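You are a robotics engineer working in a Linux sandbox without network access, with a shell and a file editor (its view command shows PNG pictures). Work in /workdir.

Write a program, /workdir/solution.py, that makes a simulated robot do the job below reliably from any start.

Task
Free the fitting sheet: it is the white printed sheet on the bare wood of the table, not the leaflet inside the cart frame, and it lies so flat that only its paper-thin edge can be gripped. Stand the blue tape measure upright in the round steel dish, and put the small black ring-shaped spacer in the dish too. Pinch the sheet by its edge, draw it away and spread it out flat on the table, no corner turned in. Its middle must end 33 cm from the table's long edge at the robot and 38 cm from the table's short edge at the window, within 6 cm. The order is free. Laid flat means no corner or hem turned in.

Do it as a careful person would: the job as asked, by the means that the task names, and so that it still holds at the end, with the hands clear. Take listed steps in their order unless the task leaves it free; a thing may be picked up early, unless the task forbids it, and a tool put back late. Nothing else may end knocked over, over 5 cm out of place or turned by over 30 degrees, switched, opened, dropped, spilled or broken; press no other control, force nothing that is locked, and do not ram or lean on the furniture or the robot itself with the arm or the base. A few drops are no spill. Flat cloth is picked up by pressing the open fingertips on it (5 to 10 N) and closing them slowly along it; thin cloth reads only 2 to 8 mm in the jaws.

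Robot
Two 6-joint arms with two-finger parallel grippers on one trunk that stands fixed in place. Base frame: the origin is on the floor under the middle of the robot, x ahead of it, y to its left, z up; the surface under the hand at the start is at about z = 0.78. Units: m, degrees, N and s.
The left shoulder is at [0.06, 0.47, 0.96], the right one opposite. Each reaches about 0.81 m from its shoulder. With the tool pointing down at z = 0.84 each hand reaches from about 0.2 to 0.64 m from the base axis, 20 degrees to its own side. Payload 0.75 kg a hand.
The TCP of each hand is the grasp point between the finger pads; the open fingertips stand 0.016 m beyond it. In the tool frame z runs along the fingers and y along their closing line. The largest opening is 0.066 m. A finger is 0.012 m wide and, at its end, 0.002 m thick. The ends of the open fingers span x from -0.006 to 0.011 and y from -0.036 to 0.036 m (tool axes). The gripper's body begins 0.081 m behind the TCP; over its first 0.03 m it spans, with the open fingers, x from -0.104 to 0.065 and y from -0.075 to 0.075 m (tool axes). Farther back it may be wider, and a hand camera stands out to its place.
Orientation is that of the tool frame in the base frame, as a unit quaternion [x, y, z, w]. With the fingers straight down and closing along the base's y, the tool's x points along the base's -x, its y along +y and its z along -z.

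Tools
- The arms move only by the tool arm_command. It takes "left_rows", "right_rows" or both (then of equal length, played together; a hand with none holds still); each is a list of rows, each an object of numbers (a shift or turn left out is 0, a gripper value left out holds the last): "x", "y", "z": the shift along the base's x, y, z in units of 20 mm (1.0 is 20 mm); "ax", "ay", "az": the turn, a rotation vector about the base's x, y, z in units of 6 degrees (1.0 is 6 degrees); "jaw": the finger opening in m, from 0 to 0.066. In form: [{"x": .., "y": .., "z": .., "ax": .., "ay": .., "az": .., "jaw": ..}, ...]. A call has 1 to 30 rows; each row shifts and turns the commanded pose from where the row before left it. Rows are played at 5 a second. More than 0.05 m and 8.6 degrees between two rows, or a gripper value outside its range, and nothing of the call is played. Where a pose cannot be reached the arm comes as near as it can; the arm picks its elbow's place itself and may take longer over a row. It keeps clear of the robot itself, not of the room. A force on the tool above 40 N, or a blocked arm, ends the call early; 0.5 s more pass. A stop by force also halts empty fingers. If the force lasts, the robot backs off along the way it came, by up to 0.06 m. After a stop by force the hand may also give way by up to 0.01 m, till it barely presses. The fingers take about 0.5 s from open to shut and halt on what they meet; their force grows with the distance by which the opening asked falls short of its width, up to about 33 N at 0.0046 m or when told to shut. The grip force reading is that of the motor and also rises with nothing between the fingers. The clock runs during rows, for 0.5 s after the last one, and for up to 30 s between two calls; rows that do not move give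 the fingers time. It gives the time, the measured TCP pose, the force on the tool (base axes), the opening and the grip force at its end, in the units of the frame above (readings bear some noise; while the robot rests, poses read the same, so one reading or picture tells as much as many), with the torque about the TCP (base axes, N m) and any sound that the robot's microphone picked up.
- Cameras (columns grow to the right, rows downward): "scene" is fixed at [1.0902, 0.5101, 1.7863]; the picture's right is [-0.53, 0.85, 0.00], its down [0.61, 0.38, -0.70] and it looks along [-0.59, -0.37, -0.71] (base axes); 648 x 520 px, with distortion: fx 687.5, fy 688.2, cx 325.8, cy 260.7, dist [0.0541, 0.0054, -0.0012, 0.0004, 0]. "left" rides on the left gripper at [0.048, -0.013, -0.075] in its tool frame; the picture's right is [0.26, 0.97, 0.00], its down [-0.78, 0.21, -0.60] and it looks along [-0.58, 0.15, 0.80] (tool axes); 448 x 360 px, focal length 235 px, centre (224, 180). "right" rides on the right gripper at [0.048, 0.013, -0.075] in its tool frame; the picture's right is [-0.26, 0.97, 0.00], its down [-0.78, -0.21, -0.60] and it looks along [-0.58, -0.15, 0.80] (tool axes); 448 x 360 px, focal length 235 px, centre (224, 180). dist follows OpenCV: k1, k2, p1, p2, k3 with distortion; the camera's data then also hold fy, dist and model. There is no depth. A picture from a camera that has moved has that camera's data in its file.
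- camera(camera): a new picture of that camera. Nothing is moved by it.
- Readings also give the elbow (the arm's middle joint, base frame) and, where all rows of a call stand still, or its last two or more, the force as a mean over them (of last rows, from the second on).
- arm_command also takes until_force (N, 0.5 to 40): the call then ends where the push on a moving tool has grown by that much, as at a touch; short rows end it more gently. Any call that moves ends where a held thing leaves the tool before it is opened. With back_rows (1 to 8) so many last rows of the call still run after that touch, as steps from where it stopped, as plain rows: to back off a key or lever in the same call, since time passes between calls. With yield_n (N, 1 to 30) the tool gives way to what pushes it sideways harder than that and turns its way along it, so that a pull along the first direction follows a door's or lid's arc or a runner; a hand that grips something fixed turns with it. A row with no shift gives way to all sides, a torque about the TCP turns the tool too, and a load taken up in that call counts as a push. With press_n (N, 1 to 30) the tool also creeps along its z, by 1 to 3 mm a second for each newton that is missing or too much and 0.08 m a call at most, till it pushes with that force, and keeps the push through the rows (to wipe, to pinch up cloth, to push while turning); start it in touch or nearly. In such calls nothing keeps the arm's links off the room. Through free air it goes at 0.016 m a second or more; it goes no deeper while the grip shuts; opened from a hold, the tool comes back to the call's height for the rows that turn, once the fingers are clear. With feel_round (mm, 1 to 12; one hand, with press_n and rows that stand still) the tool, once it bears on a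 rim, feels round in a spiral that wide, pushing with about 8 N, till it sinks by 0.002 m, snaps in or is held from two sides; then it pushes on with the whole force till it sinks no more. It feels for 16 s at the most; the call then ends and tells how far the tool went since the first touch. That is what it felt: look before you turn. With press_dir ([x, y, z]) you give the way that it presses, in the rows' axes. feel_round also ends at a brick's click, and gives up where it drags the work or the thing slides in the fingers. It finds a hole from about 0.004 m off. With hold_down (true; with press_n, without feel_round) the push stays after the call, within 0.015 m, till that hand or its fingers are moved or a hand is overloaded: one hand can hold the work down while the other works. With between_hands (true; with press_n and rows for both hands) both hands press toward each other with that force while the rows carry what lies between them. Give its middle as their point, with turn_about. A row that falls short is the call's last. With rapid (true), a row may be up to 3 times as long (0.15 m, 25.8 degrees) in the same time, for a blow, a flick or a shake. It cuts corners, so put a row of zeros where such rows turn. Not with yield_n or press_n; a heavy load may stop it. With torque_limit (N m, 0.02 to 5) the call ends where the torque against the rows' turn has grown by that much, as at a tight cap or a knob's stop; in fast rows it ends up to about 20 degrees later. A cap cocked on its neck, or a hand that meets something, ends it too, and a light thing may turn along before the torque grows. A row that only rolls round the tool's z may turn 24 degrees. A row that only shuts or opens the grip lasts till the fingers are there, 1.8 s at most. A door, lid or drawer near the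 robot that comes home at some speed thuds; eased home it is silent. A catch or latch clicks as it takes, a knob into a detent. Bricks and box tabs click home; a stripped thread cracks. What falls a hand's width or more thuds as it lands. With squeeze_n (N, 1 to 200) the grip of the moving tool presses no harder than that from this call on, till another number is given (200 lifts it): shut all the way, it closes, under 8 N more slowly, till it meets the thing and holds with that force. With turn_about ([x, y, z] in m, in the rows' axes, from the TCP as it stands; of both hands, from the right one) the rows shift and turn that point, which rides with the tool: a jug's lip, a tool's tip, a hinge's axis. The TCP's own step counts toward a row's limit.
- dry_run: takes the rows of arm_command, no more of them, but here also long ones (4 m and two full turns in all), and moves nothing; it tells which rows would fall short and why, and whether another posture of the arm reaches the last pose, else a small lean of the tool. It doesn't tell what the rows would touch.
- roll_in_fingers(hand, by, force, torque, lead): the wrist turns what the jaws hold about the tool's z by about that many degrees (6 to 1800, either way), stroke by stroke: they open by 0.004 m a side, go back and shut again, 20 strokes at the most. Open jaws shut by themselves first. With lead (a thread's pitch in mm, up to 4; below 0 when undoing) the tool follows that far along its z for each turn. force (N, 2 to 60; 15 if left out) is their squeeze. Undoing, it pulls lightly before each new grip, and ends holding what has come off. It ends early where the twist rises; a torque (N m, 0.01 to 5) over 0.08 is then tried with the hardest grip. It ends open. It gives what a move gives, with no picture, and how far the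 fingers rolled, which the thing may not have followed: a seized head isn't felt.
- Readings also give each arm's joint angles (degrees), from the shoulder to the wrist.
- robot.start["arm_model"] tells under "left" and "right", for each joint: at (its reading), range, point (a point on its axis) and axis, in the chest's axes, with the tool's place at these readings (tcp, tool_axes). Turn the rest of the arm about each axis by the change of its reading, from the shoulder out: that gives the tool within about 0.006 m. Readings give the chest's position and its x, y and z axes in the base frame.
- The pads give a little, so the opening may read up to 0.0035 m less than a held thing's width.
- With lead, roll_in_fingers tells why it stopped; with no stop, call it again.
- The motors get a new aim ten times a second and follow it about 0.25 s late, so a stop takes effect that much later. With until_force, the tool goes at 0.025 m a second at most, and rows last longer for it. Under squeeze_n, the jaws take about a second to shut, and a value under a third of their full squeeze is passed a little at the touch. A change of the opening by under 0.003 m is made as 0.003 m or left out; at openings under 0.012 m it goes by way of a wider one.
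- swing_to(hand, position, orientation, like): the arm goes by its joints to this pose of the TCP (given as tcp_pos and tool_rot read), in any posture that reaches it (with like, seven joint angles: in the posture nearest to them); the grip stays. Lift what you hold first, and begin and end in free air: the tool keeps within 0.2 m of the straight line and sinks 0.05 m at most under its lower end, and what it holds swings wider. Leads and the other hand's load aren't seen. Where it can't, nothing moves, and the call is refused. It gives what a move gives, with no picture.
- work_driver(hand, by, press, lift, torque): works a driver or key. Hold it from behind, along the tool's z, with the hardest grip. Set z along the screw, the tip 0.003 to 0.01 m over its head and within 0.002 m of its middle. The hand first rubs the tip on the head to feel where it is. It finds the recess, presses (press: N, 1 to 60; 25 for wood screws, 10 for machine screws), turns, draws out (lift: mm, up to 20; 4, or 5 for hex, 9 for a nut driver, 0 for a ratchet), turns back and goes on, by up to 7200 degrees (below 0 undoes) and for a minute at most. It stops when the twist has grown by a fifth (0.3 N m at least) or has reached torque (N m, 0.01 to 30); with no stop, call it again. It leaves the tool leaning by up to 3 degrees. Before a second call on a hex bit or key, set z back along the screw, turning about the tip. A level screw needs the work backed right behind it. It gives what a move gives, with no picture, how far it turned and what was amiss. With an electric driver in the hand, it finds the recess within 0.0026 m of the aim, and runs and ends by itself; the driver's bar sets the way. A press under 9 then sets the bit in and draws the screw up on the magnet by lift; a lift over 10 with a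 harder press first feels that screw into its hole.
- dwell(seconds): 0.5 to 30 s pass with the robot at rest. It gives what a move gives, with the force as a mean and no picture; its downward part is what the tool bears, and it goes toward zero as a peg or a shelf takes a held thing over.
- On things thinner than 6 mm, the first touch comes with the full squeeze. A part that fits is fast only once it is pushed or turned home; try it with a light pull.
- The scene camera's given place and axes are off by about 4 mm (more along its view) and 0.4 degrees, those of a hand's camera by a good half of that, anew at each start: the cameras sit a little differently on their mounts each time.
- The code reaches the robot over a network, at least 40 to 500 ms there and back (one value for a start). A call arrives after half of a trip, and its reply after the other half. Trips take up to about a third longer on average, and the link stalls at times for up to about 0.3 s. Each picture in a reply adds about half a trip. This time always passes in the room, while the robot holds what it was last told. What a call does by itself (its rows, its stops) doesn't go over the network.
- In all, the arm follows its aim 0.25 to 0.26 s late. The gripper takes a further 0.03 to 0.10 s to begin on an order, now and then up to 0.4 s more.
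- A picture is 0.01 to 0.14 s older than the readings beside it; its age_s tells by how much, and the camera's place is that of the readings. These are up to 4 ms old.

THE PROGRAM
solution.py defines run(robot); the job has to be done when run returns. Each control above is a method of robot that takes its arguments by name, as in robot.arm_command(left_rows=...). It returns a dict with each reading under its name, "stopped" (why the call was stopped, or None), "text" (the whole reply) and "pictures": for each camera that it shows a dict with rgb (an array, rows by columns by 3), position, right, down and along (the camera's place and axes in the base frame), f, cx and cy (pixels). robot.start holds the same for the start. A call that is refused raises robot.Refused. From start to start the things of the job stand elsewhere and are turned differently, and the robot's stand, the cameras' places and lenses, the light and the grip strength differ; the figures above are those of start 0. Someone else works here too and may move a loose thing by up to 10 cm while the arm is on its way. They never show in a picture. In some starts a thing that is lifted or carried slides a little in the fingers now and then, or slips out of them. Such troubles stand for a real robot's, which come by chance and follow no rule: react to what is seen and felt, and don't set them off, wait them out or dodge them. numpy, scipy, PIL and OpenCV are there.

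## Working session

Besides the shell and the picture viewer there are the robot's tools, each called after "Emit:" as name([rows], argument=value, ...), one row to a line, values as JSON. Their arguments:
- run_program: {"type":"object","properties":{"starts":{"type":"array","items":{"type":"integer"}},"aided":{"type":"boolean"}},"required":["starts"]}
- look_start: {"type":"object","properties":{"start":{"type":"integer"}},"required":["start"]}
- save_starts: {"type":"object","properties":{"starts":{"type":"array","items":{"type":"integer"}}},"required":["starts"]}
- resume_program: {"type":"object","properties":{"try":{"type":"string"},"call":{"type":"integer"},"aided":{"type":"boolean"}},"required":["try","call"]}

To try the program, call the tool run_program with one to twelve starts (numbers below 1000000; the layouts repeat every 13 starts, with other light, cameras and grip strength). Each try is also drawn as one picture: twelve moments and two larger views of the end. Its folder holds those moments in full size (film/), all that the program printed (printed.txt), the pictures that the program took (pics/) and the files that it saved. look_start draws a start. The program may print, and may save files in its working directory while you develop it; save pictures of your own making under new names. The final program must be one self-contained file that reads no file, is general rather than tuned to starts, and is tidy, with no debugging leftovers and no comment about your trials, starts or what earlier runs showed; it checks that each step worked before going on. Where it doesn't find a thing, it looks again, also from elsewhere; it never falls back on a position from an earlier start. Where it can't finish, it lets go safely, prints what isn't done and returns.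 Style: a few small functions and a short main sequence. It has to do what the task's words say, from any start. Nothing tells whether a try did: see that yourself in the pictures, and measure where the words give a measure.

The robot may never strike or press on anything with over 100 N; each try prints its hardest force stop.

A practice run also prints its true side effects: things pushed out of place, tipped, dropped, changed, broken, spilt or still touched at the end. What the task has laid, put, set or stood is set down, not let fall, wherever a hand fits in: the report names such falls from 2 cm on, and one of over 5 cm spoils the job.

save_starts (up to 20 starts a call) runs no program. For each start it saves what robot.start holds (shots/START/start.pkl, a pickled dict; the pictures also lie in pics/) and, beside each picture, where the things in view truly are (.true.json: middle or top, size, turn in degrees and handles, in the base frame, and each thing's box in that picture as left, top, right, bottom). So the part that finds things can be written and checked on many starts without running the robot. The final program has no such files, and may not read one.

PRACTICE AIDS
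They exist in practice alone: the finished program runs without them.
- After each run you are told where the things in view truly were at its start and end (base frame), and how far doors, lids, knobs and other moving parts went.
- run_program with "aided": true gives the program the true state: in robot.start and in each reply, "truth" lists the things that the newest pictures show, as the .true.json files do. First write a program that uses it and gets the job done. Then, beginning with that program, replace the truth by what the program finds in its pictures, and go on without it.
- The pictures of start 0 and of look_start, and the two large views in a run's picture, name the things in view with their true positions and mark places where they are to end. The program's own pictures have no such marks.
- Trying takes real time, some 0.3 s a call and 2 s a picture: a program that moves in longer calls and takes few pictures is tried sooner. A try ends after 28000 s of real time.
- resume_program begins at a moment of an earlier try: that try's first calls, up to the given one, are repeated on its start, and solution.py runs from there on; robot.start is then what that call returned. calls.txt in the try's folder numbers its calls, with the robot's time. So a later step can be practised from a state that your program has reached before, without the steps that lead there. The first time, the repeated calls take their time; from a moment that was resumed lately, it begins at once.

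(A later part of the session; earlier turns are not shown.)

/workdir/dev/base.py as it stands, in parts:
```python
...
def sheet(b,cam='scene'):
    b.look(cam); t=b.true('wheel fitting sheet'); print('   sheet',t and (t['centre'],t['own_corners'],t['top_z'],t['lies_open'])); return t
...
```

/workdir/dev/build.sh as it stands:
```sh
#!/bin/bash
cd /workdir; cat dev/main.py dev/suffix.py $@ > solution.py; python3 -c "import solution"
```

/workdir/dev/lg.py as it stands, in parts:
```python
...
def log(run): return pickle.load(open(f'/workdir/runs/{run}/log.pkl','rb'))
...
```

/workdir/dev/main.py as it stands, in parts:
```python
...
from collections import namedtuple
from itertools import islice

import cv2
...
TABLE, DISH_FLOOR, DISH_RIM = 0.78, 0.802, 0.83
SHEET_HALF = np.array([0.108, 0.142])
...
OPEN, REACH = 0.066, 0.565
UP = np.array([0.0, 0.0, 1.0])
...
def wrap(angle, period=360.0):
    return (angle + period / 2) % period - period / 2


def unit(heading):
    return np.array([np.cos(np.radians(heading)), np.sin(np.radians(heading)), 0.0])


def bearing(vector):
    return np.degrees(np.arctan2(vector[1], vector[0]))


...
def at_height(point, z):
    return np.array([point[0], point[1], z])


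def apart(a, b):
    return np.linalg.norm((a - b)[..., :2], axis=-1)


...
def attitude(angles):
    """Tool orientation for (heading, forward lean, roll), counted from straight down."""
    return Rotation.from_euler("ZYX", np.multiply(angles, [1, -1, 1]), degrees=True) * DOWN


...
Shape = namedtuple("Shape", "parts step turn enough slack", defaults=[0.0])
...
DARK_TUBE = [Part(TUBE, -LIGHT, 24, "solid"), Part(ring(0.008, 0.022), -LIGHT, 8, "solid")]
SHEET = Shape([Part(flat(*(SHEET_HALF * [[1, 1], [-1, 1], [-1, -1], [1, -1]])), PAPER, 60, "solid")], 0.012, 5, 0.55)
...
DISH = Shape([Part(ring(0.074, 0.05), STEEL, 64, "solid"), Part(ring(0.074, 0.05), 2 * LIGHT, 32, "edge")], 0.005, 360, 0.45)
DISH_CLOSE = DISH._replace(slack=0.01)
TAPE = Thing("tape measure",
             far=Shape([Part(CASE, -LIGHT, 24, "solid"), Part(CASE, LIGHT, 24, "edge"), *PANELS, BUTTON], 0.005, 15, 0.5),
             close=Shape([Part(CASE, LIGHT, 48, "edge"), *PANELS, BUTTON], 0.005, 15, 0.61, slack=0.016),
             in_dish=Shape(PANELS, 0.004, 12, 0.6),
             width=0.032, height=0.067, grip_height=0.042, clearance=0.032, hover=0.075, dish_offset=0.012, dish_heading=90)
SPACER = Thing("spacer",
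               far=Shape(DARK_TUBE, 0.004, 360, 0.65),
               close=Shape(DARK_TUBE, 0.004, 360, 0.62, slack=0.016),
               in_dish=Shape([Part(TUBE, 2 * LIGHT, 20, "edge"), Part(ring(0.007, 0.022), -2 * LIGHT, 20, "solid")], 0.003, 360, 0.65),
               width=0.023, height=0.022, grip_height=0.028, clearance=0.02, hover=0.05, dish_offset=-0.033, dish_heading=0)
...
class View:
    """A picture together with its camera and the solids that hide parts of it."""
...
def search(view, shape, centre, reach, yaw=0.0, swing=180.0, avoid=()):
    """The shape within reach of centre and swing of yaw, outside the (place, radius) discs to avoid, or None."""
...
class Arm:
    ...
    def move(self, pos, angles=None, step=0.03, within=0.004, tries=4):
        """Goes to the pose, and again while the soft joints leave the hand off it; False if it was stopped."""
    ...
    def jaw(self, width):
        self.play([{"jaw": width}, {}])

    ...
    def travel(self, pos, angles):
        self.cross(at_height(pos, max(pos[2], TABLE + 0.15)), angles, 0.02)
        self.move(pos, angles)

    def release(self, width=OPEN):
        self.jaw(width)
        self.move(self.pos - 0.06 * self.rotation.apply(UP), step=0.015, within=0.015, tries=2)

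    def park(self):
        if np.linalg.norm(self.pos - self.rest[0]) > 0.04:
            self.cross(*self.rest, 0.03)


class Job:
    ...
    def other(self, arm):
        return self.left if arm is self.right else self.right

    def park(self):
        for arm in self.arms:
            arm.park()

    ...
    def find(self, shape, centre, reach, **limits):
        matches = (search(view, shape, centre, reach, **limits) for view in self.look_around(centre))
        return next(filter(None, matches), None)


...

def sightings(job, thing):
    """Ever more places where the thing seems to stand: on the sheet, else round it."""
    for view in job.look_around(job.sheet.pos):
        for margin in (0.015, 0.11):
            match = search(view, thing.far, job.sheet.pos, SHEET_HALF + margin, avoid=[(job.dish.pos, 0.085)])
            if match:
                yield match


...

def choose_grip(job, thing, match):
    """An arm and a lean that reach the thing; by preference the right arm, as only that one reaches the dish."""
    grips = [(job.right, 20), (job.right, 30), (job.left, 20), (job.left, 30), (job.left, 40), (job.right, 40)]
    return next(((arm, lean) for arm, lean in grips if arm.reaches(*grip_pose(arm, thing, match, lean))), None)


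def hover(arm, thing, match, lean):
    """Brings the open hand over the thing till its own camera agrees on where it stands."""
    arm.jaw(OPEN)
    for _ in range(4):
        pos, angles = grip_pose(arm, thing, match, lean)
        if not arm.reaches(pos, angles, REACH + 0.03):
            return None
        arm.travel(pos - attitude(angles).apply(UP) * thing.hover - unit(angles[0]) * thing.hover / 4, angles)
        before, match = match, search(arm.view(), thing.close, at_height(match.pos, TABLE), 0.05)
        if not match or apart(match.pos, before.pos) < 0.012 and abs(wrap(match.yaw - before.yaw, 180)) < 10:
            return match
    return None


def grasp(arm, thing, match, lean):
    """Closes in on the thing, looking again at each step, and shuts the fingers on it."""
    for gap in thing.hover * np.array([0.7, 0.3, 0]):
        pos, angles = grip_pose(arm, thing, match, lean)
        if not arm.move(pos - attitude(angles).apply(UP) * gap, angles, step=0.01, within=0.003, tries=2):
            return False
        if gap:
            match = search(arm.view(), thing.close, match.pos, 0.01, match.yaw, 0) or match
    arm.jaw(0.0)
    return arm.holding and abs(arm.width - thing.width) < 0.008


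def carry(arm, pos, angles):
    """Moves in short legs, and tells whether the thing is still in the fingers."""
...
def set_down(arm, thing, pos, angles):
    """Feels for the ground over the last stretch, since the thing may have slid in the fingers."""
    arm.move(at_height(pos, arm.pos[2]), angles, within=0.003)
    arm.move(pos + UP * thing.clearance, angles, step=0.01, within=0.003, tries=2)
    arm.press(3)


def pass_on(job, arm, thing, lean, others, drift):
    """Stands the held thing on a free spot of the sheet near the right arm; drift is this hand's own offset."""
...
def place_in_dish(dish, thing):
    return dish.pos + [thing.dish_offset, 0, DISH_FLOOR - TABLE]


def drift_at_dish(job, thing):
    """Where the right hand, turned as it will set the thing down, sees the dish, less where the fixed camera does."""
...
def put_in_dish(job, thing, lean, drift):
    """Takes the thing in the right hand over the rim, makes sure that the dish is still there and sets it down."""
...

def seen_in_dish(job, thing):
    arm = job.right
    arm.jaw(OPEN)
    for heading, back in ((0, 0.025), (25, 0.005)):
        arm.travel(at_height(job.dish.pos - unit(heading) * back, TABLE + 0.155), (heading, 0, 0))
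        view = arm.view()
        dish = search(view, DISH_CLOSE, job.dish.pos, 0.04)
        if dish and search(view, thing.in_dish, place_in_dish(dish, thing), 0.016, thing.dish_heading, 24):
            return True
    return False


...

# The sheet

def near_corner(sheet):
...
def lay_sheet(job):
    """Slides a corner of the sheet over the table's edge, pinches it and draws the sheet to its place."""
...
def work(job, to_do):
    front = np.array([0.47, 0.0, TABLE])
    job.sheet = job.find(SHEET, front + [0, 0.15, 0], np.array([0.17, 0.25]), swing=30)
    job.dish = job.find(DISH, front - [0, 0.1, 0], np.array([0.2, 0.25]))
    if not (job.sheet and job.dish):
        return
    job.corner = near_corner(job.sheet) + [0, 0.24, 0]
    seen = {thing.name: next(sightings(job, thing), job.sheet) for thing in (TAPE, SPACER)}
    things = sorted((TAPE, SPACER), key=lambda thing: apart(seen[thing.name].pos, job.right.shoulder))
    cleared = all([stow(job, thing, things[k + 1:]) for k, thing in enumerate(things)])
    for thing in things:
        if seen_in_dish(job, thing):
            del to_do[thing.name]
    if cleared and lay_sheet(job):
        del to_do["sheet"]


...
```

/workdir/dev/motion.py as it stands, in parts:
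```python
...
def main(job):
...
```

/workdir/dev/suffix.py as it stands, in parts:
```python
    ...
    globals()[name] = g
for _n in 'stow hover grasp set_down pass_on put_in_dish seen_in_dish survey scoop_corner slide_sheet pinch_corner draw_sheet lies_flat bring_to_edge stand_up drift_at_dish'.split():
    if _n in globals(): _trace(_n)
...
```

```bash
cd /workdir && cat dev/lg.py | head -30; cat > dev/t33.py <<'E'
import sys; sys.path.insert(0,'/workdir/dev')
from lg import *
for r in sys.argv[1:]:
    L=log(r); out=[]
    for th,nm in ((M.TAPE,'tape measure'),(M.SPACER,'wheel spacer')):
        e=next(v for v in L['views'] if 'dist' in v['picture'] and v['by']=='look_around')
        v=M.View(e['picture']); T=e['truth']; c=M.at_height(T['wheel fitting sheet']['centre'],.78)
        av=[(np.array(T['steel parts dish']['centre']),.085),(np.array(T[nm]['centre']),.045)]
        for mg in (.015,.11):
            m=M.search(v,th.far._replace(enough=0),c,M.SHEET_HALF+mg,avoid=av); out.append('%s %.2f %s'%(nm[:1],m.score,(m.pos-c)[:2].round(2).tolist()))
    print(r,*out)
E
time python3 dev/t33.py $(ls runs | grep -E '^07[237]')
```

```text
import sys,pickle,importlib; sys.path.insert(0,'/workdir/dev')
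import numpy as np, cv2
from PIL import Image
import main as M
def shapes():
    S={k:v for k,v in vars(M).items() if isinstance(v,M.Shape)}
    for t in [v for v in vars(M).values() if isinstance(v,M.Thing)]: S[t.name]=t.far; S[t.name+'@close']=t.close; S[t.name+'@dish']=t.in_dish
    return S
def log(run): return pickle.load(open(f'/workdir/runs/{run}/log.pkl','rb'))
def view(e): return M.View(e['picture'],e['hiding'])
def label(im,t): im=im.copy(); cv2.putText(im,t,(2,14),0,.45,(255,255,0),1); return im
def sheet_of(ims,nc=4):
    ims=list(ims); nc=min(nc,len(ims))
    while len(ims)%nc: ims.append(ims[0]*0)
    Image.fromarray(np.vstack([np.hstack(ims[i:i+nc]) for i in range(0,len(ims),nc)])).save('/workdir/view/a.png')
def render(v,found=(),z=2,g=.7):
    im=cv2.resize((255*(v.picture['rgb']/255.)**g).astype(np.uint8),None,fx=z,fy=z,interpolation=cv2.INTER_CUBIC)
    for sh,m in found:
        m=M.Match(*m); o=M.outline(sh,m.yaw,v.eye-m.pos); P=(o[0]+m.pos)[o[4][:,0]>.05]
        for u,w in zip(*v.project(P)): cv2.circle(im,(int((u+.5)*z),int((w+.5)*z)),2,(0,255,0) if m.score>sh.enough else (255,0,0),-1)
    return im
def crop(v,im,pos,size,z=2,out=(448,360)):
    u,w=v.project(np.array(pos)); r=size*v.picture['f']/np.linalg.norm(pos-v.eye)*z
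    return cv2.resize(cv2.getRectSubPix(im,(int(2*r),int(2*r*out[1]/out[0])),(float(u*z),float(w*z))),out,interpolation=cv2.INTER_AREA)
def tile(L,i,tag='',zoom=None,draw=True,out=(448,360)):
    S=shapes(); e=L['views'][i]; v=view(e); F=[(S[n],m) for k,n,m,*_ in L['finds'] if k==i and n in S]
    im=render(v,F if draw else ())
    if zoom and F: im=crop(v,im,F[-1][1][0],zoom,out=out)
    elif 'dist' in e['picture']: im=crop(v,im,np.array([.47,.08,.78]),.38,out=out)
    else: im=cv2.resize(im,out,interpolation=cv2.INTER_AREA)
072_start104 t 0.46 [-0.06, -0.1] t 0.56 [0.15, -0.25] w 0.44 [0.0, -0.09] w 0.58 [0.17, -0.21]
072_start110 t 0.47 [-0.05, -0.08] t 0.57 [0.17, -0.24] w 0.61 [-0.07, 0.01] w 0.61 [-0.07, 0.01]
072_start111 t 0.50 [-0.04, 0.17] t 0.59 [-0.05, 0.19] w 0.57 [0.02, -0.0] w 0.70 [0.17, -0.24]
072_start113 t 0.53 [-0.01, 0.17] t 0.55 [-0.03, 0.18] w 0.49 [-0.07, 0.08] w 0.57 [0.09, 0.25]
072_start116 t 0.53 [0.04, -0.08] t 0.60 [-0.03, 0.19] w 0.58 [-0.0, -0.06] w 0.71 [-0.06, 0.22]
073_start1001 t 0.53 [-0.06, -0.1] t 0.59 [0.17, -0.25] w 0.58 [0.1, -0.15] w 0.60 [0.17, 0.02]
073_start1002 t 0.58 [-0.04, 0.16] t 0.58 [-0.04, 0.16] w 0.54 [-0.0, 0.15] w 0.64 [0.07, 0.24]
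073_start1003 t 0.56 [0.02, 0.16] t 0.56 [0.02, 0.16] w 0.56 [-0.03, -0.15] w 0.60 [-0.06, 0.21]
073_start1004 t 0.48 [-0.09, 0.14] t 0.53 [0.15, -0.24] w 0.65 [-0.04, 0.17] w 0.65 [0.08, 0.25]
073_start1005 t 0.52 [-0.03, 0.17] t 0.59 [-0.04, 0.18] w 0.67 [0.04, 0.02] w 0.67 [0.04, 0.02]
073_start1006 t 0.52 [-0.05, 0.07] t 0.59 [-0.03, 0.19] w 0.60 [-0.06, 0.06] w 0.73 [0.09, 0.25]
077_start1001 t 0.53 [-0.06, -0.1] t 0.59 [0.17, -0.25] w 0.58 [0.1, -0.15] w 0.60 [0.17, 0.02]
077_start1007 t 0.47 [-0.06, -0.01] t 0.57 [-0.05, 0.19] w 0.67 [-0.09, 0.05] w 0.73 [0.17, -0.19]
077_start1008 t 0.48 [-0.04, 0.16] t 0.52 [0.14, -0.24] w 0.61 [-0.01, 0.04] w 0.69 [0.09, 0.25]
077_start1009 t 0.52 [-0.11, 0.01] t 0.58 [-0.02, 0.19] w 0.53 [-0.08, -0.08] w 0.68 [-0.04, 0.17]
077_start1010 t 0.45 [-0.02, 0.16] t 0.56 [0.15, -0.24] w 0.53 [-0.11, 0.09] w 0.62 [0.15, -0.21]
077_start1011 t 0.48 [-0.03, 0.17] t 0.56 [-0.04, 0.18] w 0.47 [-0.07, 0.1] w 0.67 [0.17, -0.19]
077_start1012 t 0.51 [-0.03, 0.17] t 0.56 [-0.05, 0.19] w 0.57 [0.05, 0.06] w 0.73 [-0.04, 0.17]
077_start1013 t 0.48 [-0.03, 0.17] t 0.57 [0.16, -0.24] w 0.55 [0.0, -0.16] w 0.64 [0.18, -0.2]
real	1m23.418s
user	1m26.279s
sys	0m1.523s
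```

```bash
cd /workdir && cp dev/main.py dev/main_077.py && python3 - <<'E'
import re
p='dev/main.py'; s=open(p).read()
def rep(a,b):
    global s
    assert s.count(a)==1,(s.count(a),a)
    s=s.replace(a,b)
rep("from itertools import islice\n","")
rep("0.005, 15, 0.61, slack=0.016)","0.005, 15, 0.655, slack=0.016)")
rep("far=Shape(DARK_TUBE, 0.004, 360, 0.65)","far=Shape(DARK_TUBE, 0.004, 360, 0.7)")
a=s.index("def sightings(job, thing):"); b=s.index("def choose_grip(")
s=s[:a]+'''def sight(job, thing, margin=0.015, wrong=()):
    """Where the thing seems to stand, on the sheet or within margin of it, save at places that have proved wrong."""
    avoid = [(job.dish.pos, 0.085)] + [(place, 0.025) for place in wrong]
    return job.find(thing.far, job.sheet.pos, SHEET_HALF + margin, avoid=avoid)


def grip_pose(arm, thing, match, lean, near=None):
    """The pose that holds the thing; the tape measure is taken by its flat sides, with the heading next to near."""
    heading = bearing(match.pos - arm.shoulder) if near is None else near
    if thing is TAPE:
        heading += wrap(match.yaw - heading, 180)
    return match.pos + UP * thing.grip_height - unit(heading) * 0.002, np.array([heading, lean, 0])


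'''+s[b:]
rep('''        pos, angles = grip_pose(arm, thing, match, lean)
        if not arm.move(pos - attitude''','''        pos, angles = grip_pose(arm, thing, match, lean, near=heading)
        if not arm.move(pos - attitude''')
rep('''shuts the fingers on it."""
''','''shuts the fingers on it."""
    heading = arm.angles[0]
''')
a=s.index("def seen_in_dish(job, thing):"); b=s.index("# The sheet\n")
s=s[:a]+'''def seen_in_dish(job, thing, reach=0.016, swing=24):
    """The thing standing within reach of its place in the dish, as the right hand sees it there, or None."""
    arm = job.right
    arm.jaw(OPEN)
    for heading, back in ((0, 0.025), (25, 0.005)):
        arm.travel(at_height(job.dish.pos - unit(heading) * back, TABLE + 0.155), (heading, 0, 0))
        view = arm.view()
        dish = search(view, DISH_CLOSE, job.dish.pos, 0.04)
        match = dish and search(view, thing.in_dish, place_in_dish(dish, thing), reach, thing.dish_heading, swing)
        if match:
            return match._replace(pos=match.pos - dish.pos + job.dish.pos)
    return None


def reseat_tape(job, drift):
    """Takes the tape measure up again if it has slipped into the dish, and sets it down at its place."""
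    arm, lean = job.right, 20
    match = seen_in_dish(job, TAPE, reach=0.05, swing=48)
    if not match:
        return False
    match = match._replace(pos=match.pos + drift)
    pos, angles = grip_pose(arm, TAPE, match, lean, near=TAPE.dish_heading)
    arm.travel(pos - attitude(angles).apply(UP) * TAPE.hover, angles)
    if grasp(arm, TAPE, match, lean):
        place = at_height(place_in_dish(job.dish, TAPE) + drift, arm.pos[2])
        if carry(arm, arm.pos + UP * TAPE.clearance, arm.angles):
            set_down(arm, TAPE, place, (TAPE.dish_heading, lean, 0))
    arm.release(TAPE.width + 0.022)
    return True


def approach(job, thing):
    """Brings a hand over the thing: the arm, its lean, the place that it sees and the place first seen."""
    wrong = []
    for margin in (0.015, 0.11, 0.11, 0.11):
        sighting = sight(job, thing, margin, wrong)
        grip = sighting and choose_grip(job, thing, sighting)
        if grip:
            arm, lean = grip
            job.other(arm).park()
            match = hover(arm, thing, sighting, lean)
            if match:
                return arm, lean, match, sighting
        if sighting:
            wrong.append(sighting.pos)
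    return None


def stow(job, thing, waiting):
    """Brings the thing into the dish, starting anew after every mishap."""
    drift = drift_at_dish(job, thing)
    for _ in range(8):
        job.dish = job.find(DISH, job.dish.pos, 0.12) or job.dish
        job.sheet = search(job.view(), SHEET, job.sheet.pos, 0.12, job.sheet.yaw, 30) or job.sheet
        others = [(other, match.pos) for other in waiting for match in [sight(job, other)] if match]
        found = approach(job, thing)
        if not found:
            return
        arm, lean, match, sighting = found
        held, placed = grasp(arm, thing, match, lean), False
        if held and arm is job.right and lean <= 30:
            placed = put_in_dish(job, thing, lean, drift)
        elif held:
            pass_on(job, arm, thing, lean, others, np.clip(match.pos - sighting.pos, -0.02, 0.02))
        over_dish = apart(arm.pos, job.dish.pos) < 0.12
        arm.release(thing.width + 0.022)
        if thing is TAPE and held and over_dish and not placed:
            placed = reseat_tape(job, drift)
        if placed and seen_in_dish(job, thing):
            return


'''+s[b:]
rep('''    seen = {thing.name: next(sightings(job, thing), job.sheet) for thing in (TAPE, SPACER)}
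    things = sorted((TAPE, SPACER), key=lambda thing: apart(seen[thing.name].pos, job.right.shoulder))
    cleared = all([stow(job, thing, things[k + 1:]) for k, thing in enumerate(things)])
    for thing in things:
        if seen_in_dish(job, thing):
            del to_do[thing.name]
    if cleared and lay_sheet(job):
''','''    things = sorted((TAPE, SPACER), key=lambda thing: apart((sight(job, thing) or job.sheet).pos, job.right.shoulder))
    for k, thing in enumerate(things):
        stow(job, thing, waiting=things[k + 1:])
    for thing in things:
        if seen_in_dish(job, thing):
            del to_do[thing.name]
    in_the_way = any(thing.name in to_do and sight(job, thing) for thing in things)
    if not in_the_way and lay_sheet(job):
''')
open(p,'w').write(s)
E
cat dev/rs.py; ls dev; sed -i 's/stand_up drift_at_dish/reseat_tape drift_at_dish/' dev/suffix.py; dev/build.sh
```

```text
def _job(robot, s=0.0):
    job=Job(robot); job.left.readings.update(robot.dwell(seconds=.5))
    job.left.home=[[0.262,0.1248,1.0886],[0.002,1.0,0.005,-0.003],[59.6,8.9,0.0,73.2,0.1,98.6,59.4]]
    job.right.home=[[0.3344,-0.1167,1.0409],[-0.001,1.0,-0.005,-0.004],[52.2,18.2,0.0,69.0,0.0,93.6,52.0]]
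    job.corner=np.array([.28,.52+s,TABLE]); job.dish=Match(np.array([.38,-.14+s,TABLE]),0,1)
    t=_S['truth'].get('wheel fitting sheet'); C=np.array(t['own_corners'])
    job.sheet=Match(at_height(t['centre'],TABLE),bearing(C[0]-C[3]),1)
    return job
def _z(tag):
    t=_S['truth']['wheel fitting sheet']; print(tag,t['centre'][:2],((np.array(t['own_corners'])[:,2]-.78)*1000).round(),round((t['top_z']-.78)*1000))
__pycache__
aided.py
base.py
build.sh
data.py
dr.py
homo.py
lg.py
lost.py
lv.py
main.py
main_062.py
main_071.py
main_077.py
mont.py
motion.py
over.py
pinch.py
pv.py
queue.txt
r1.py
r2.py
rs.py
sd.py
shapes.py
sight.py
sight2.py
sight_old.py
sl.py
sm.py
st.py
suffix.py
sv.py
sx.py
t1.py
t10.py
t11.py
t12.py
t13.py
t14.py
t15.py
t16.py
t17.py
t18.py
t19.py
t2.py
t20.py
t21.py
t22.py
t23.py
t24.py
t25.py
t26.py
t27.py
t28.py
t29.py
t3.py
t30.py
t31.py
t32.py
t33.py
t4.py
t5.py
t6.py
t7.py
t8.py
t9.py
tops.py
tr.py
util.py
```

Emit:
run_program(starts=[1001,111,114,116,2000,2001], aided=true)

```text
start 1001: the program ran to its end; ended at 223 s after 191 calls; force stops 0; side effects: none; picture: runs/081_start1001/film.png
truly, at the start (base frame, m): tape measure middle [0.447, 0.099, 0.814], turned -138.0 degrees; parts dish top [0.38, -0.14, 0.802], turned 90.0 degrees; wheel spacer middle [0.373, 0.06, 0.791], turned -141.0 degrees; wheel fitting sheet middle [0.415, 0.135, 0.78], its own corners [[0.533, 0.001, 0.78], [0.513, 0.284, 0.78], [0.297, 0.269, 0.78], [0.317, -0.014, 0.78]], 100% lying open; assembly table right end top [0.61, 0.14, 0.78], turned 90.0 degrees; steel parts dish middle [0.38, -0.14, 0.809], turned 90.0 degrees; lock nut middle [0.513, -0.218, 0.849], turned 90.0 degrees
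truly, at the end (base frame, m): tape measure middle [0.394, -0.143, 0.836], turned 87.0 degrees; parts dish top [0.38, -0.14, 0.802], turned 90.0 degrees; wheel spacer middle [0.345, -0.141, 0.813], turned 157.0 degrees; wheel fitting sheet middle [0.576, 0.15, 0.78], its own corners [[0.687, 0.01, 0.78], [0.68, 0.294, 0.78], [0.464, 0.289, 0.78], [0.471, 0.006, 0.78]], 100% lying open; assembly table right end top [0.61, 0.14, 0.78], turned 90.0 degrees; steel parts dish middle [0.38, -0.14, 0.809], turned 90.0 degrees; lock nut middle [0.513, -0.218, 0.849], turned 90.0 degrees; lock nut middle [0.333, -0.542, 0.849], turned 90.0 degrees
dri+ hov+ gra+ set put+ see+ sto dri+ hov+ gra+ set pas hov+ gra+ set put+ see+ sto see+ see+ sur+ sli sur+ bri+ sco+ pin+ dra lie+ stops 0

start 111: the program ran to its end; ended at 301 s after 262 calls; force stops 0; side effects: none; picture: runs/081_start111/film.png
truly, at the start (base frame, m): tape measure middle [0.456, 0.156, 0.814], turned 43.0 degrees; parts dish top [0.38, -0.14, 0.802], turned 90.0 degrees; wheel spacer middle [0.474, 0.057, 0.791], turned -69.0 degrees; wheel fitting sheet middle [0.415, 0.135, 0.78], its own corners [[0.533, 0.001, 0.78], [0.513, 0.284, 0.78], [0.297, 0.269, 0.78], [0.317, -0.014, 0.78]], 100% lying open; assembly table right end top [0.61, 0.14, 0.78], turned 90.0 degrees; steel parts dish middle [0.38, -0.14, 0.809], turned 90.0 degrees; lock nut middle [0.512, -0.218, 0.849], turned 90.0 degrees
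truly, at the end (base frame, m): tape measure middle [0.4, -0.147, 0.836], turned -92.0 degrees; wheel spacer middle [0.347, -0.145, 0.813], turned -136.0 degrees; wheel fitting sheet middle [0.576, 0.147, 0.78], its own corners [[0.689, 0.009, 0.78], [0.679, 0.293, 0.78], [0.463, 0.284, 0.78], [0.473, 0.001, 0.78]], 100% lying open; assembly table right end top [0.61, 0.14, 0.78], turned 90.0 degrees; steel parts dish middle [0.379, -0.141, 0.809], turned 90.0 degrees; lock nut middle [0.512, -0.218, 0.849], turned 90.0 degrees
dri+ hov+ gra+ set pas hov+ gra+ set put+ see+ sto dri+ hov+ gra+ set pas hov+ gra+ set put+ see+ sto see+ see+ sur+ sli sur+ bri+ sco- sur+ bri+ sco+ pin+ dra lie+ stops 0

start 114: the program ran to its end; ended at 290 s after 203 calls; force stops 0; side effects: none; picture: runs/081_start114/film.png
truly, at the start (base frame, m): tape measure middle [0.307, 0.281, 0.814], turned 45.0 degrees; parts dish top [0.38, -0.09, 0.802], turned 90.0 degrees; wheel spacer middle [0.513, 0.054, 0.791], turned 73.0 degrees; wheel fitting sheet middle [0.415, 0.185, 0.78], its own corners [[0.533, 0.051, 0.78], [0.513, 0.334, 0.78], [0.297, 0.319, 0.78], [0.317, 0.036, 0.78]], 100% lying open; assembly table right end top [0.61, 0.19, 0.78], turned 90.0 degrees; steel parts dish middle [0.38, -0.09, 0.809], turned 90.0 degrees; lock nut middle [0.513, -0.168, 0.849], turned 90.0 degrees; tow handle middle [0.762, 0.45, 0.793], turned 90.0 degrees
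truly, at the end (base frame, m): tape measure middle [0.307, 0.281, 0.814], turned 45.0 degrees; parts dish top [0.38, -0.09, 0.802], turned 90.0 degrees; wheel spacer middle [0.357, -0.088, 0.813], turned -63.0 degrees; wheel fitting sheet middle [0.415, 0.185, 0.78], its own corners [[0.533, 0.051, 0.78], [0.513, 0.334, 0.78], [0.297, 0.319, 0.78], [0.317, 0.036, 0.78]], 100% lying open; assembly table right end top [0.61, 0.19, 0.78], turned 90.0 degrees; steel parts dish middle [0.38, -0.09, 0.809], turned 90.0 degrees; lock nut middle [0.513, -0.168, 0.849], turned 90.0 degrees
Not done: the tape measure is not seen standing in the dish.
Not done: the sheet is not seen flat at its place.
dri+ hov+ gra- hov+ gra+ set pas hov+ gra+ set put+ see+ sto dri+ hov hov hov hov sto see+ see stops 0

start 116: the program ran to its end; ended at 259 s after 243 calls; force stops 0; side effects: none; picture: runs/081_start116/film.png
truly, at the start (base frame, m): tape measure middle [0.423, 0.082, 0.814], turned -57.0 degrees; parts dish top [0.38, -0.14, 0.802], turned 90.0 degrees; wheel spacer middle [0.459, 0.16, 0.791], turned 158.0 degrees; wheel fitting sheet middle [0.415, 0.135, 0.78], its own corners [[0.533, 0.001, 0.78], [0.513, 0.284, 0.78], [0.297, 0.269, 0.78], [0.317, -0.014, 0.78]], 100% lying open; assembly table right end top [0.61, 0.14, 0.78], turned 90.0 degrees; steel parts dish middle [0.38, -0.14, 0.809], turned 90.0 degrees; lock nut middle [0.512, -0.218, 0.849], turned 90.0 degrees
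truly, at the end (base frame, m): tape measure middle [0.392, -0.131, 0.836], turned -87.0 degrees; wheel spacer middle [0.347, -0.144, 0.813], turned 75.0 degrees; wheel fitting sheet middle [0.576, 0.15, 0.78], its own corners [[0.69, 0.012, 0.78], [0.678, 0.296, 0.78], [0.463, 0.287, 0.78], [0.474, 0.003, 0.78]], 100% lying open; assembly table right end top [0.61, 0.14, 0.78], turned 90.0 degrees; steel parts dish middle [0.38, -0.14, 0.809], turned 90.0 degrees; lock nut middle [0.512, -0.218, 0.849], turned 90.0 degrees
dri+ hov+ gra+ set pas hov+ gra+ set put+ see+ sto dri+ hov+ gra+ set pas hov+ gra+ set put+ see+ sto see+ see+ sur+ sli sur+ bri+ sco+ pin+ dra lie+ stops 0

start 2000: the program ran to its end; ended at 250 s after 208 calls; force stops 0; side effects: none; picture: runs/081_start2000/film.png
truly, at the start (base frame, m): tape measure middle [0.435, 0.221, 0.814], turned 177.0 degrees; parts dish top [0.38, -0.14, 0.802], turned 90.0 degrees; wheel spacer middle [0.332, 0.072, 0.791], turned 63.0 degrees; wheel fitting sheet middle [0.415, 0.135, 0.78], its own corners [[0.533, 0.001, 0.78], [0.513, 0.284, 0.78], [0.297, 0.269, 0.78], [0.317, -0.014, 0.78]], 100% lying open; assembly table right end top [0.61, 0.14, 0.78], turned 90.0 degrees; steel parts dish middle [0.38, -0.14, 0.809], turned 90.0 degrees; lock nut middle [0.513, -0.218, 0.849], turned 90.0 degrees
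truly, at the end (base frame, m): tape measure middle [0.393, -0.132, 0.836], turned 94.0 degrees; wheel spacer middle [0.344, -0.138, 0.813], turned 0.0 degrees; wheel fitting sheet middle [0.585, 0.157, 0.78], its own corners [[0.706, 0.026, 0.78], [0.679, 0.309, 0.78], [0.464, 0.288, 0.783], [0.491, 0.006, 0.78]], 100% lying open; assembly table right end top [0.61, 0.14, 0.78], turned 90.0 degrees; steel parts dish middle [0.38, -0.14, 0.809], turned 90.0 degrees; lock nut middle [0.513, -0.218, 0.849], turned 90.0 degrees
dri+ hov+ gra+ set put+ see+ sto dri+ hov+ gra+ set pas hov+ gra+ put- hov+ gra+ set put+ see+ sto see+ see+ sur+ sli sur+ bri+ sco+ pin+ dra lie+ stops 1

start 2001: the program ran to its end; ended at 242 s after 229 calls; force stops 0; side effects: none; picture: runs/081_start2001/film.png
truly, at the start (base frame, m): tape measure middle [0.423, 0.082, 0.814], turned -57.0 degrees; parts dish top [0.38, -0.14, 0.802], turned 90.0 degrees; wheel spacer middle [0.459, 0.16, 0.791], turned 158.0 degrees; wheel fitting sheet middle [0.415, 0.135, 0.78], its own corners [[0.533, 0.001, 0.78], [0.513, 0.284, 0.78], [0.297, 0.269, 0.78], [0.317, -0.014, 0.78]], 100% lying open; assembly table right end top [0.61, 0.14, 0.78], turned 90.0 degrees; steel parts dish middle [0.38, -0.14, 0.809], turned 90.0 degrees; lock nut middle [0.512, -0.218, 0.849], turned 90.0 degrees
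truly, at the end (base frame, m): tape measure middle [0.391, -0.137, 0.836], turned -86.0 degrees; wheel spacer middle [0.341, -0.14, 0.813], turned 83.0 degrees; wheel fitting sheet middle [0.58, 0.143, 0.78], its own corners [[0.694, 0.005, 0.78], [0.682, 0.289, 0.78], [0.466, 0.28, 0.78], [0.478, -0.004, 0.78]], 100% lying open; assembly table right end top [0.61, 0.14, 0.78], turned 90.0 degrees; steel parts dish middle [0.38, -0.14, 0.809], turned 90.0 degrees; lock nut middle [0.512, -0.218, 0.849], turned 90.0 degrees
dri+ hov+ gra+ set pas hov+ gra+ set put+ see+ sto dri+ hov+ gra+ set pas hov+ gra+ set put+ see+ sto see+ see+ sur+ sli sur+ bri+ sco+ pin+ dra lie+ stops 0
```

```bash
cd /workdir && grep -n -A60 '>stow tape' runs/081_start114/events.txt | cut -c1-170 | head -60; tail -25 dev/lg.py
```

```text
65:135 178 >stow tape measure
66-135 178 >drift_at_dish tape measure
67-139 184 see 37 DISH_CLOSE [0.381, -0.089, 0.778] 0 0.51 
68-140 184 see 38 DISH [0.38, -0.093] 0 0.49 
69-140 184 <drift_at_dish [0.001, 0.005, 0.0]
70-142 188 see 39 DISH [0.38, -0.094] 0 0.59 
71-143 188 see 40 SHEET [0.416, 0.184] 5 0.46 NO
72-144 188 see 41 tape measure [0.32, 0.261] -98 0.58 
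73-144 188 >hover left tape measure
74-148 196 see 42 tape measure@close [0.314, 0.274, 0.788] -123 0.68 
75-153 202 see 43 tape measure@close [0.311, 0.272, 0.791] -136 0.79 
76-159 213 see 44 tape measure@close [0.28, 0.278, 0.784] 51 0.78 
77-165 224 see 45 tape measure@close [0.313, 0.275, 0.793] 47 0.77 
78-165 224 <hover None [0.309, 0.314, 0.896] 0.0659
79-168 229 see 46 tape measure [0.576, -0.072] 73 0.52 
80-168 229 >hover right tape measure
81-173 240 see 47 tape measure@close [0.61, -0.051, 0.79] 67 0.45 NO
82-173 240 <hover None [0.557, -0.139, 0.877] 0.0659
83-177 246 see 48 tape measure [0.576, -0.056] 74 0.52 
84-177 246 >hover right tape measure
85-182 256 see 49 tape measure@close [0.611, -0.059, 0.79] 62 0.44 NO
86-182 256 <hover None [0.558, -0.122, 0.879] 0.0659
87-186 262 see 50 tape measure [0.381, 0.372] 121 0.5 
88-186 262 >hover left tape measure
89-191 272 see 51 tape measure@close [0.354, 0.398, 0.773] -45 0.53 NO
90-191 272 <hover None [0.357, 0.412, 0.891] 0.0659
91-191 272 <stow None
92-191 272 >seen_in_dish spacer
93-195 279 see 52 DISH_CLOSE [0.382, -0.087, 0.78] 0 0.72 
94-195 279 see 52 spacer@dish [0.357, -0.083] 0 0.9 
95-195 279 <seen_in_dish True
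96-195 279 >seen_in_dish tape measure
97-197 280 see 53 DISH_CLOSE [0.382, -0.086, 0.78] 0 0.72 
98-197 280 see 53 tape measure@dish [0.372, -0.078] 77 0.41 NO
99-199 283 see 54 DISH_CLOSE [0.381, -0.088, 0.78] 0 0.6 
100-199 283 see 54 tape measure@dish [0.379, -0.089] 122 0.31 NO
101-199 283 <seen_in_dish None
102-203 289 see 55 tape measure [0.32, 0.262] 87 0.58 
def render(v,found=(),z=2,g=.7):
    im=cv2.resize((255*(v.picture['rgb']/255.)**g).astype(np.uint8),None,fx=z,fy=z,interpolation=cv2.INTER_CUBIC)
    for sh,m in found:
        m=M.Match(*m); o=M.outline(sh,m.yaw,v.eye-m.pos); P=(o[0]+m.pos)[o[4][:,0]>.05]
        for u,w in zip(*v.project(P)): cv2.circle(im,(int((u+.5)*z),int((w+.5)*z)),2,(0,255,0) if m.score>sh.enough else (255,0,0),-1)
    return im
def crop(v,im,pos,size,z=2,out=(448,360)):
    u,w=v.project(np.array(pos)); r=size*v.picture['f']/np.linalg.norm(pos-v.eye)*z
    return cv2.resize(cv2.getRectSubPix(im,(int(2*r),int(2*r*out[1]/out[0])),(float(u*z),float(w*z))),out,interpolation=cv2.INTER_AREA)
def tile(L,i,tag='',zoom=None,draw=True,out=(448,360)):
    S=shapes(); e=L['views'][i]; v=view(e); F=[(S[n],m) for k,n,m,*_ in L['finds'] if k==i and n in S]
    im=render(v,F if draw else ())
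    if zoom and F: im=crop(v,im,F[-1][1][0],zoom,out=out)
    elif 'dist' in e['picture']: im=crop(v,im,np.array([.47,.08,.78]),.38,out=out)
    else: im=cv2.resize(im,out,interpolation=cv2.INTER_AREA)
    return label(im,f"{tag}{i} c{e['call']} "+' '.join('%.2f'%m[2] for _,m in F))
def sheetline(e):
    t=e['truth'].get('wheel fitting sheet'); C=np.array(t['own_corners'])
    return 'c %.3f %.3f yaw %.0f'%(*t['centre'][:2],M.bearing(C[0]-C[3])),((C[:,2]-.78)*1000).round().astype(int).tolist(),'top %.0f'%((t['top_z']-.78)*1000),'C2',C[2,:2].tolist(),np.round(e['rd']['left_tcp_pos'],3).tolist(),e['rd']['left_grip_width']
if __name__=='__main__':
    ims=[]
    for a in sys.argv[1:]:
        run,sel=a.split(':',1); L=log(run)
        for i in np.atleast_1d(eval('np.r_[%s]'%sel)): ims.append(tile(L,int(i)%len(L['views']),run.replace('_start','/')+' '))
    sheet_of(ims,4 if len(ims)!=6 else 3)
```

```bash
cd /workdir && python3 - <<'E'
p='dev/main.py'; s=open(p).read()
def rep(a,b):
    global s
    assert s.count(a)==1,(s.count(a),a)
    s=s.replace(a,b)
rep('''    arm.jaw(OPEN)
    for _ in range(4):
        pos, angles = grip_pose(arm, thing, match, lean)
''','''    near = radial = bearing(match.pos - arm.shoulder)
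    arm.jaw(OPEN)
    for _ in range(5):
        pos, angles = grip_pose(arm, thing, match, lean, near)
        near = radial + (angles[0] - radial) / 3  # favours this heading over the opposite one from now on
''')
rep("found = approach(job, thing)\n","found = approach(job, thing) or approach(job, thing)\n")
rep("for margin in (0.015, 0.11, 0.11, 0.11):","for margin in (0.015, 0.11, 0.11):")
open(p,'w').write(s)
E
dev/build.sh; grep -n -B3 -A12 'STOP' runs/081_start2000/events.txt | cut -c1-220; grep -n -A8 '>grasp' runs/081_start114/events.txt | head -24 | cut -c1-160
```

```text
59-100 118 see 29 tape measure@close [0.327, 0.05, 0.789] 52 0.8 
60-102 120 <grasp True [0.326, 0.048, 0.829] 0.0316
61-102 120 >put_in_dish tape measure
62:104 124 STOP stopped in row 2 (right hand): the held thing left the tool; the commanded pose is now the measured one [0.3276, 0.0513, 0.9187] [-3.1, -6.1, -1.7] [0.21, -0.01, 0.01]
63-104 124 <put_in_dish False
64-108 129 see 30 DISH [0.377, -0.138] 0 0.76 
65-109 129 see 31 SHEET [0.411, 0.138] 4 0.77 
66-110 129 see 32 tape measure [0.319, 0.022] 89 0.65 
67-110 129 >hover right tape measure
68-115 137 see 33 tape measure@close [0.319, 0.013, 0.787] 87 0.75 
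69-115 137 <hover True [0.319, -0.024, 0.892] 0.066
70-115 137 >grasp right tape measure
71-118 140 see 34 tape measure@close [0.318, 0.014, 0.786] 84 0.75 
72-120 141 see 35 tape measure@close [0.316, 0.015, 0.785] 85 0.76 
73-122 145 <grasp True [0.316, 0.013, 0.827] 0.0324
74-122 145 >put_in_dish tape measure
19:33 45 >grasp left spacer
20-35 47 see 13 spacer@close [0.508, 0.068, 0.784] 0 0.8 
21-37 48 see 14 spacer@close [0.509, 0.07, 0.786] 0 0.79 
22-39 52 <grasp False [0.507, 0.07, 0.813] 0.0
23-45 61 see 15 DISH [0.38, -0.093] 0 0.6 
24-46 61 see 16 SHEET [0.415, 0.184] 6 0.5 NO
25-47 61 see 17 tape measure [0.319, 0.262] -98 0.59 
26-48 61 see 18 spacer [0.321, 0.238] 0 0.58 NO
27-52 69 see 19 spacer [0.268, 0.238] 0 0.69 NO
--
36:79 103 >grasp left spacer
37-81 105 see 26 spacer@close [0.573, 0.07, 0.782] 0 0.83 
38-83 106 see 27 spacer@close [0.574, 0.07, 0.782] 0 0.83 
39-85 110 <grasp True [0.574, 0.071, 0.81] 0.0214
40-85 110 >pass_on left spacer
41-93 121 >set_down left spacer
42-96 127 <set_down None [0.318, 0.09, 0.811] 0.0213
43-96 127 <pass_on None [0.318, 0.09, 0.811] 0.0213
44-101 134 see 28 DISH [0.379, -0.094] 0 0.58 
--
51:109 144 >grasp right spacer
52-112 147 see 33 spacer@close [0.304, 0.068, 0.778] 0 0.8 
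53-115 150 see 34 spacer@close [0.303, 0.067, 0.779] 0 0.8 
54-118 154 <grasp True [0.302, 0.064, 0.805] 0.0214
```

Emit:
run_program(starts=[114,2002,2003,2004,2005,2006], aided=true)

```text
start 114: the program ran to its end; ended at 382 s after 275 calls; force stops 0; side effects: tape measure tipped; tape measure was dropped, not set down; tape measure was let fall 7 cm into its place; picture: runs/082_start114/film.png
truly, at the start (base frame, m): tape measure middle [0.307, 0.281, 0.814], turned 45.0 degrees; parts dish top [0.38, -0.09, 0.802], turned 90.0 degrees; wheel spacer middle [0.513, 0.054, 0.791], turned 73.0 degrees; wheel fitting sheet middle [0.415, 0.185, 0.78], its own corners [[0.533, 0.051, 0.78], [0.513, 0.334, 0.78], [0.297, 0.319, 0.78], [0.317, 0.036, 0.78]], 100% lying open; assembly table right end top [0.61, 0.19, 0.78], turned 90.0 degrees; steel parts dish middle [0.38, -0.09, 0.809], turned 90.0 degrees; lock nut middle [0.513, -0.168, 0.849], turned 90.0 degrees; tow handle middle [0.762, 0.45, 0.793], turned 90.0 degrees
truly, at the end (base frame, m): tape measure middle [0.397, -0.088, 0.818], turned -111.0 degrees; parts dish top [0.381, -0.09, 0.802], turned 91.0 degrees; wheel spacer middle [0.343, -0.098, 0.813], turned 25.0 degrees; wheel fitting sheet middle [0.586, 0.202, 0.78], its own corners [[0.705, 0.07, 0.78], [0.681, 0.353, 0.78], [0.466, 0.334, 0.78], [0.49, 0.051, 0.78]], 100% lying open; assembly table right end top [0.61, 0.19, 0.78], turned 90.0 degrees; steel parts dish middle [0.381, -0.09, 0.809], turned 91.0 degrees; lock nut middle [0.513, -0.168, 0.849], turned 90.0 degrees
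dri+ hov+ gra- hov+ gra+ set pas hov+ gra+ set put+ see+ sto dri+ hov+ gra+ set pas hov+ gra+ put- see+ gra- res+ see+ sto see+ see+ sur+ sli sur+ bri+ sco+ pin+ dra lie+ stops 1

start 2002: the program ran to its end; ended at 285 s after 198 calls; force stops 0; side effects: none; picture: runs/082_start2002/film.png
truly, at the start (base frame, m): tape measure middle [0.447, 0.099, 0.814], turned -138.0 degrees; parts dish top [0.38, -0.14, 0.802], turned 90.0 degrees; wheel spacer middle [0.373, 0.06, 0.791], turned -141.0 degrees; wheel fitting sheet middle [0.415, 0.135, 0.78], its own corners [[0.533, 0.001, 0.78], [0.513, 0.284, 0.78], [0.297, 0.269, 0.78], [0.317, -0.014, 0.78]], 100% lying open; assembly table right end top [0.61, 0.14, 0.78], turned 90.0 degrees; steel parts dish middle [0.38, -0.14, 0.809], turned 90.0 degrees; lock nut middle [0.512, -0.218, 0.849], turned 90.0 degrees
truly, at the end (base frame, m): tape measure middle [0.395, -0.136, 0.836], turned 88.0 degrees; wheel spacer middle [0.346, -0.139, 0.813], turned 160.0 degrees; wheel fitting sheet middle [0.579, 0.15, 0.78], its own corners [[0.693, 0.013, 0.78], [0.682, 0.296, 0.78], [0.466, 0.288, 0.78], [0.477, 0.004, 0.78]], 100% lying open; assembly table right end top [0.61, 0.14, 0.78], turned 90.0 degrees; steel parts dish middle [0.38, -0.14, 0.809], turned 90.0 degrees; lock nut middle [0.512, -0.218, 0.849], turned 90.0 degrees; lock nut middle [0.333, -0.542, 0.849], turned 90.0 degrees
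dri+ hov+ gra+ set put+ see+ sto dri+ hov+ gra+ set pas hov+ gra+ set put+ see+ sto see+ see+ sur+ sli sur+ bri+ sco+ pin+ dra lie+ stops 0

start 2003: the program ran to its end; ended at 264 s after 195 calls; force stops 0; side effects: none; picture: runs/082_start2003/film.png
truly, at the start (base frame, m): tape measure middle [0.402, 0.086, 0.814], turned -147.0 degrees; parts dish top [0.38, -0.14, 0.802], turned 90.0 degrees; wheel spacer middle [0.484, 0.159, 0.791], turned -96.0 degrees; wheel fitting sheet middle [0.415, 0.135, 0.78], its own corners [[0.533, 0.001, 0.78], [0.513, 0.284, 0.78], [0.297, 0.269, 0.78], [0.317, -0.014, 0.78]], 100% lying open; assembly table right end top [0.61, 0.14, 0.78], turned 90.0 degrees; steel parts dish middle [0.38, -0.14, 0.809], turned 90.0 degrees; lock nut middle [0.513, -0.218, 0.849], turned 90.0 degrees; tow handle middle [0.762, 0.4, 0.793], turned 90.0 degrees
truly, at the end (base frame, m): tape measure middle [0.391, -0.137, 0.836], turned -96.0 degrees; parts dish top [0.38, -0.14, 0.802], turned 90.0 degrees; wheel fitting sheet middle [0.579, 0.143, 0.78], its own corners [[0.695, 0.007, 0.78], [0.68, 0.291, 0.78], [0.464, 0.279, 0.78], [0.479, -0.004, 0.78]], 100% lying open; assembly table right end top [0.61, 0.14, 0.78], turned 90.0 degrees; steel parts dish middle [0.38, -0.14, 0.809], turned 90.0 degrees; lock nut middle [0.513, -0.218, 0.849], turned 90.0 degrees
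dri+ hov+ gra+ set put+ see+ sto dri+ hov+ gra+ set pas hov+ gra+ set put+ see+ sto see+ see+ sur+ sli sur+ bri+ sco+ pin+ dra lie+ stops 0

start 2004: the program ran to its end; ended at 263 s after 232 calls; force stops 0; side effects: none; picture: runs/082_start2004/film.png
truly, at the start (base frame, m): tape measure middle [0.375, 0.137, 0.814], turned -13.0 degrees; parts dish top [0.38, -0.14, 0.802], turned 90.0 degrees; wheel spacer middle [0.517, 0.082, 0.791], turned 149.0 degrees; wheel fitting sheet middle [0.415, 0.135, 0.78], its own corners [[0.533, 0.001, 0.78], [0.513, 0.284, 0.78], [0.297, 0.269, 0.78], [0.317, -0.014, 0.78]], 100% lying open; assembly table right end top [0.61, 0.14, 0.78], turned 90.0 degrees; steel parts dish middle [0.38, -0.14, 0.809], turned 90.0 degrees; lock nut middle [0.512, -0.218, 0.849], turned 90.0 degrees
truly, at the end (base frame, m): tape measure middle [0.391, -0.135, 0.836], turned -80.0 degrees; wheel spacer middle [0.349, -0.143, 0.813], turned 75.0 degrees; wheel fitting sheet middle [0.586, 0.154, 0.78], its own corners [[0.704, 0.02, 0.78], [0.684, 0.304, 0.78], [0.468, 0.288, 0.78], [0.489, 0.005, 0.78]], 100% lying open; assembly table right end top [0.61, 0.14, 0.78], turned 90.0 degrees; steel parts dish middle [0.38, -0.14, 0.809], turned 90.0 degrees; lock nut middle [0.512, -0.218, 0.849], turned 90.0 degrees
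dri+ hov+ gra+ set pas hov+ gra+ set put+ see+ sto dri+ hov+ gra+ set pas hov+ gra+ set put+ see+ sto see+ see+ sur+ sli sur+ bri+ sco+ pin+ dra lie+ stops 0

start 2005: the program ran to its end; ended at 267 s after 187 calls; force stops 0; side effects: none; picture: runs/082_start2005/film.png
truly, at the start (base frame, m): tape measure middle [0.367, 0.205, 0.814], turned 169.0 degrees; parts dish top [0.38, -0.19, 0.802], turned 90.0 degrees; wheel spacer middle [0.479, 0.034, 0.791], turned 86.0 degrees; wheel fitting sheet middle [0.415, 0.085, 0.78], its own corners [[0.533, -0.049, 0.78], [0.513, 0.234, 0.78], [0.297, 0.219, 0.78], [0.317, -0.064, 0.78]], 100% lying open; assembly table right end top [0.61, 0.09, 0.78], turned 90.0 degrees; steel parts dish middle [0.38, -0.19, 0.809], turned 90.0 degrees; lock nut middle [0.512, -0.268, 0.849], turned 90.0 degrees; tow handle middle [0.763, 0.35, 0.793], turned 90.0 degrees
truly, at the end (base frame, m): tape measure middle [0.381, -0.18, 0.836], turned 105.0 degrees; parts dish top [0.38, -0.19, 0.802], turned 90.0 degrees; wheel spacer middle [0.352, -0.191, 0.813], turned 36.0 degrees; wheel fitting sheet middle [0.577, 0.104, 0.78], its own corners [[0.695, -0.03, 0.78], [0.674, 0.253, 0.78], [0.459, 0.237, 0.78], [0.48, -0.046, 0.78]], 100% lying open; assembly table right end top [0.61, 0.09, 0.78], turned 90.0 degrees; steel parts dish middle [0.38, -0.19, 0.809], turned 90.0 degrees; lock nut middle [0.512, -0.268, 0.849], turned 90.0 degrees
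dri+ hov+ gra+ set put+ see+ sto dri+ hov+ gra+ set pas hov+ gra+ set put+ see+ sto see+ see+ sur+ sli sur+ bri+ sco+ pin+ dra lie+ stops 0

start 2006: the program ran to its end; ended at 435 s after 350 calls; force stops 0; side effects: none; picture: runs/082_start2006/film.png
truly, at the start (base frame, m): tape measure middle [0.485, 0.204, 0.814], turned 78.0 degrees; parts dish top [0.38, -0.09, 0.802], turned 90.0 degrees; wheel spacer middle [0.473, 0.061, 0.791], turned 145.0 degrees; wheel fitting sheet middle [0.415, 0.185, 0.78], its own corners [[0.533, 0.051, 0.78], [0.513, 0.334, 0.78], [0.297, 0.319, 0.78], [0.317, 0.036, 0.78]], 100% lying open; assembly table right end top [0.61, 0.19, 0.78], turned 90.0 degrees; steel parts dish middle [0.38, -0.09, 0.809], turned 90.0 degrees; lock nut middle [0.512, -0.168, 0.849], turned 90.0 degrees
truly, at the end (base frame, m): tape measure middle [0.4, -0.087, 0.836], turned 88.0 degrees; parts dish top [0.38, -0.09, 0.802], turned 90.0 degrees; wheel spacer middle [0.344, -0.09, 0.813], turned 85.0 degrees; wheel fitting sheet middle [0.582, 0.194, 0.78], its own corners [[0.697, 0.058, 0.78], [0.683, 0.341, 0.78], [0.467, 0.33, 0.78], [0.482, 0.047, 0.78]], 100% lying open; assembly table right end top [0.61, 0.19, 0.78], turned 90.0 degrees; steel parts dish middle [0.38, -0.09, 0.809], turned 90.0 degrees; lock nut middle [0.512, -0.168, 0.849], turned 90.0 degrees
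dri+ hov+ gra+ set pas hov+ gra+ set put+ see+ sto dri+ hov+ gra+ set pas hov+ gra+ set put+ see+ sto see+ see+ sur+ sli sur+ bri+ sco+ pin- sur+ bri+ sco+ pin- sur+ sli sur+ bri+ sco+ pin- sur+ bri+ sco+ pin+ dra lie+ stops 0
```

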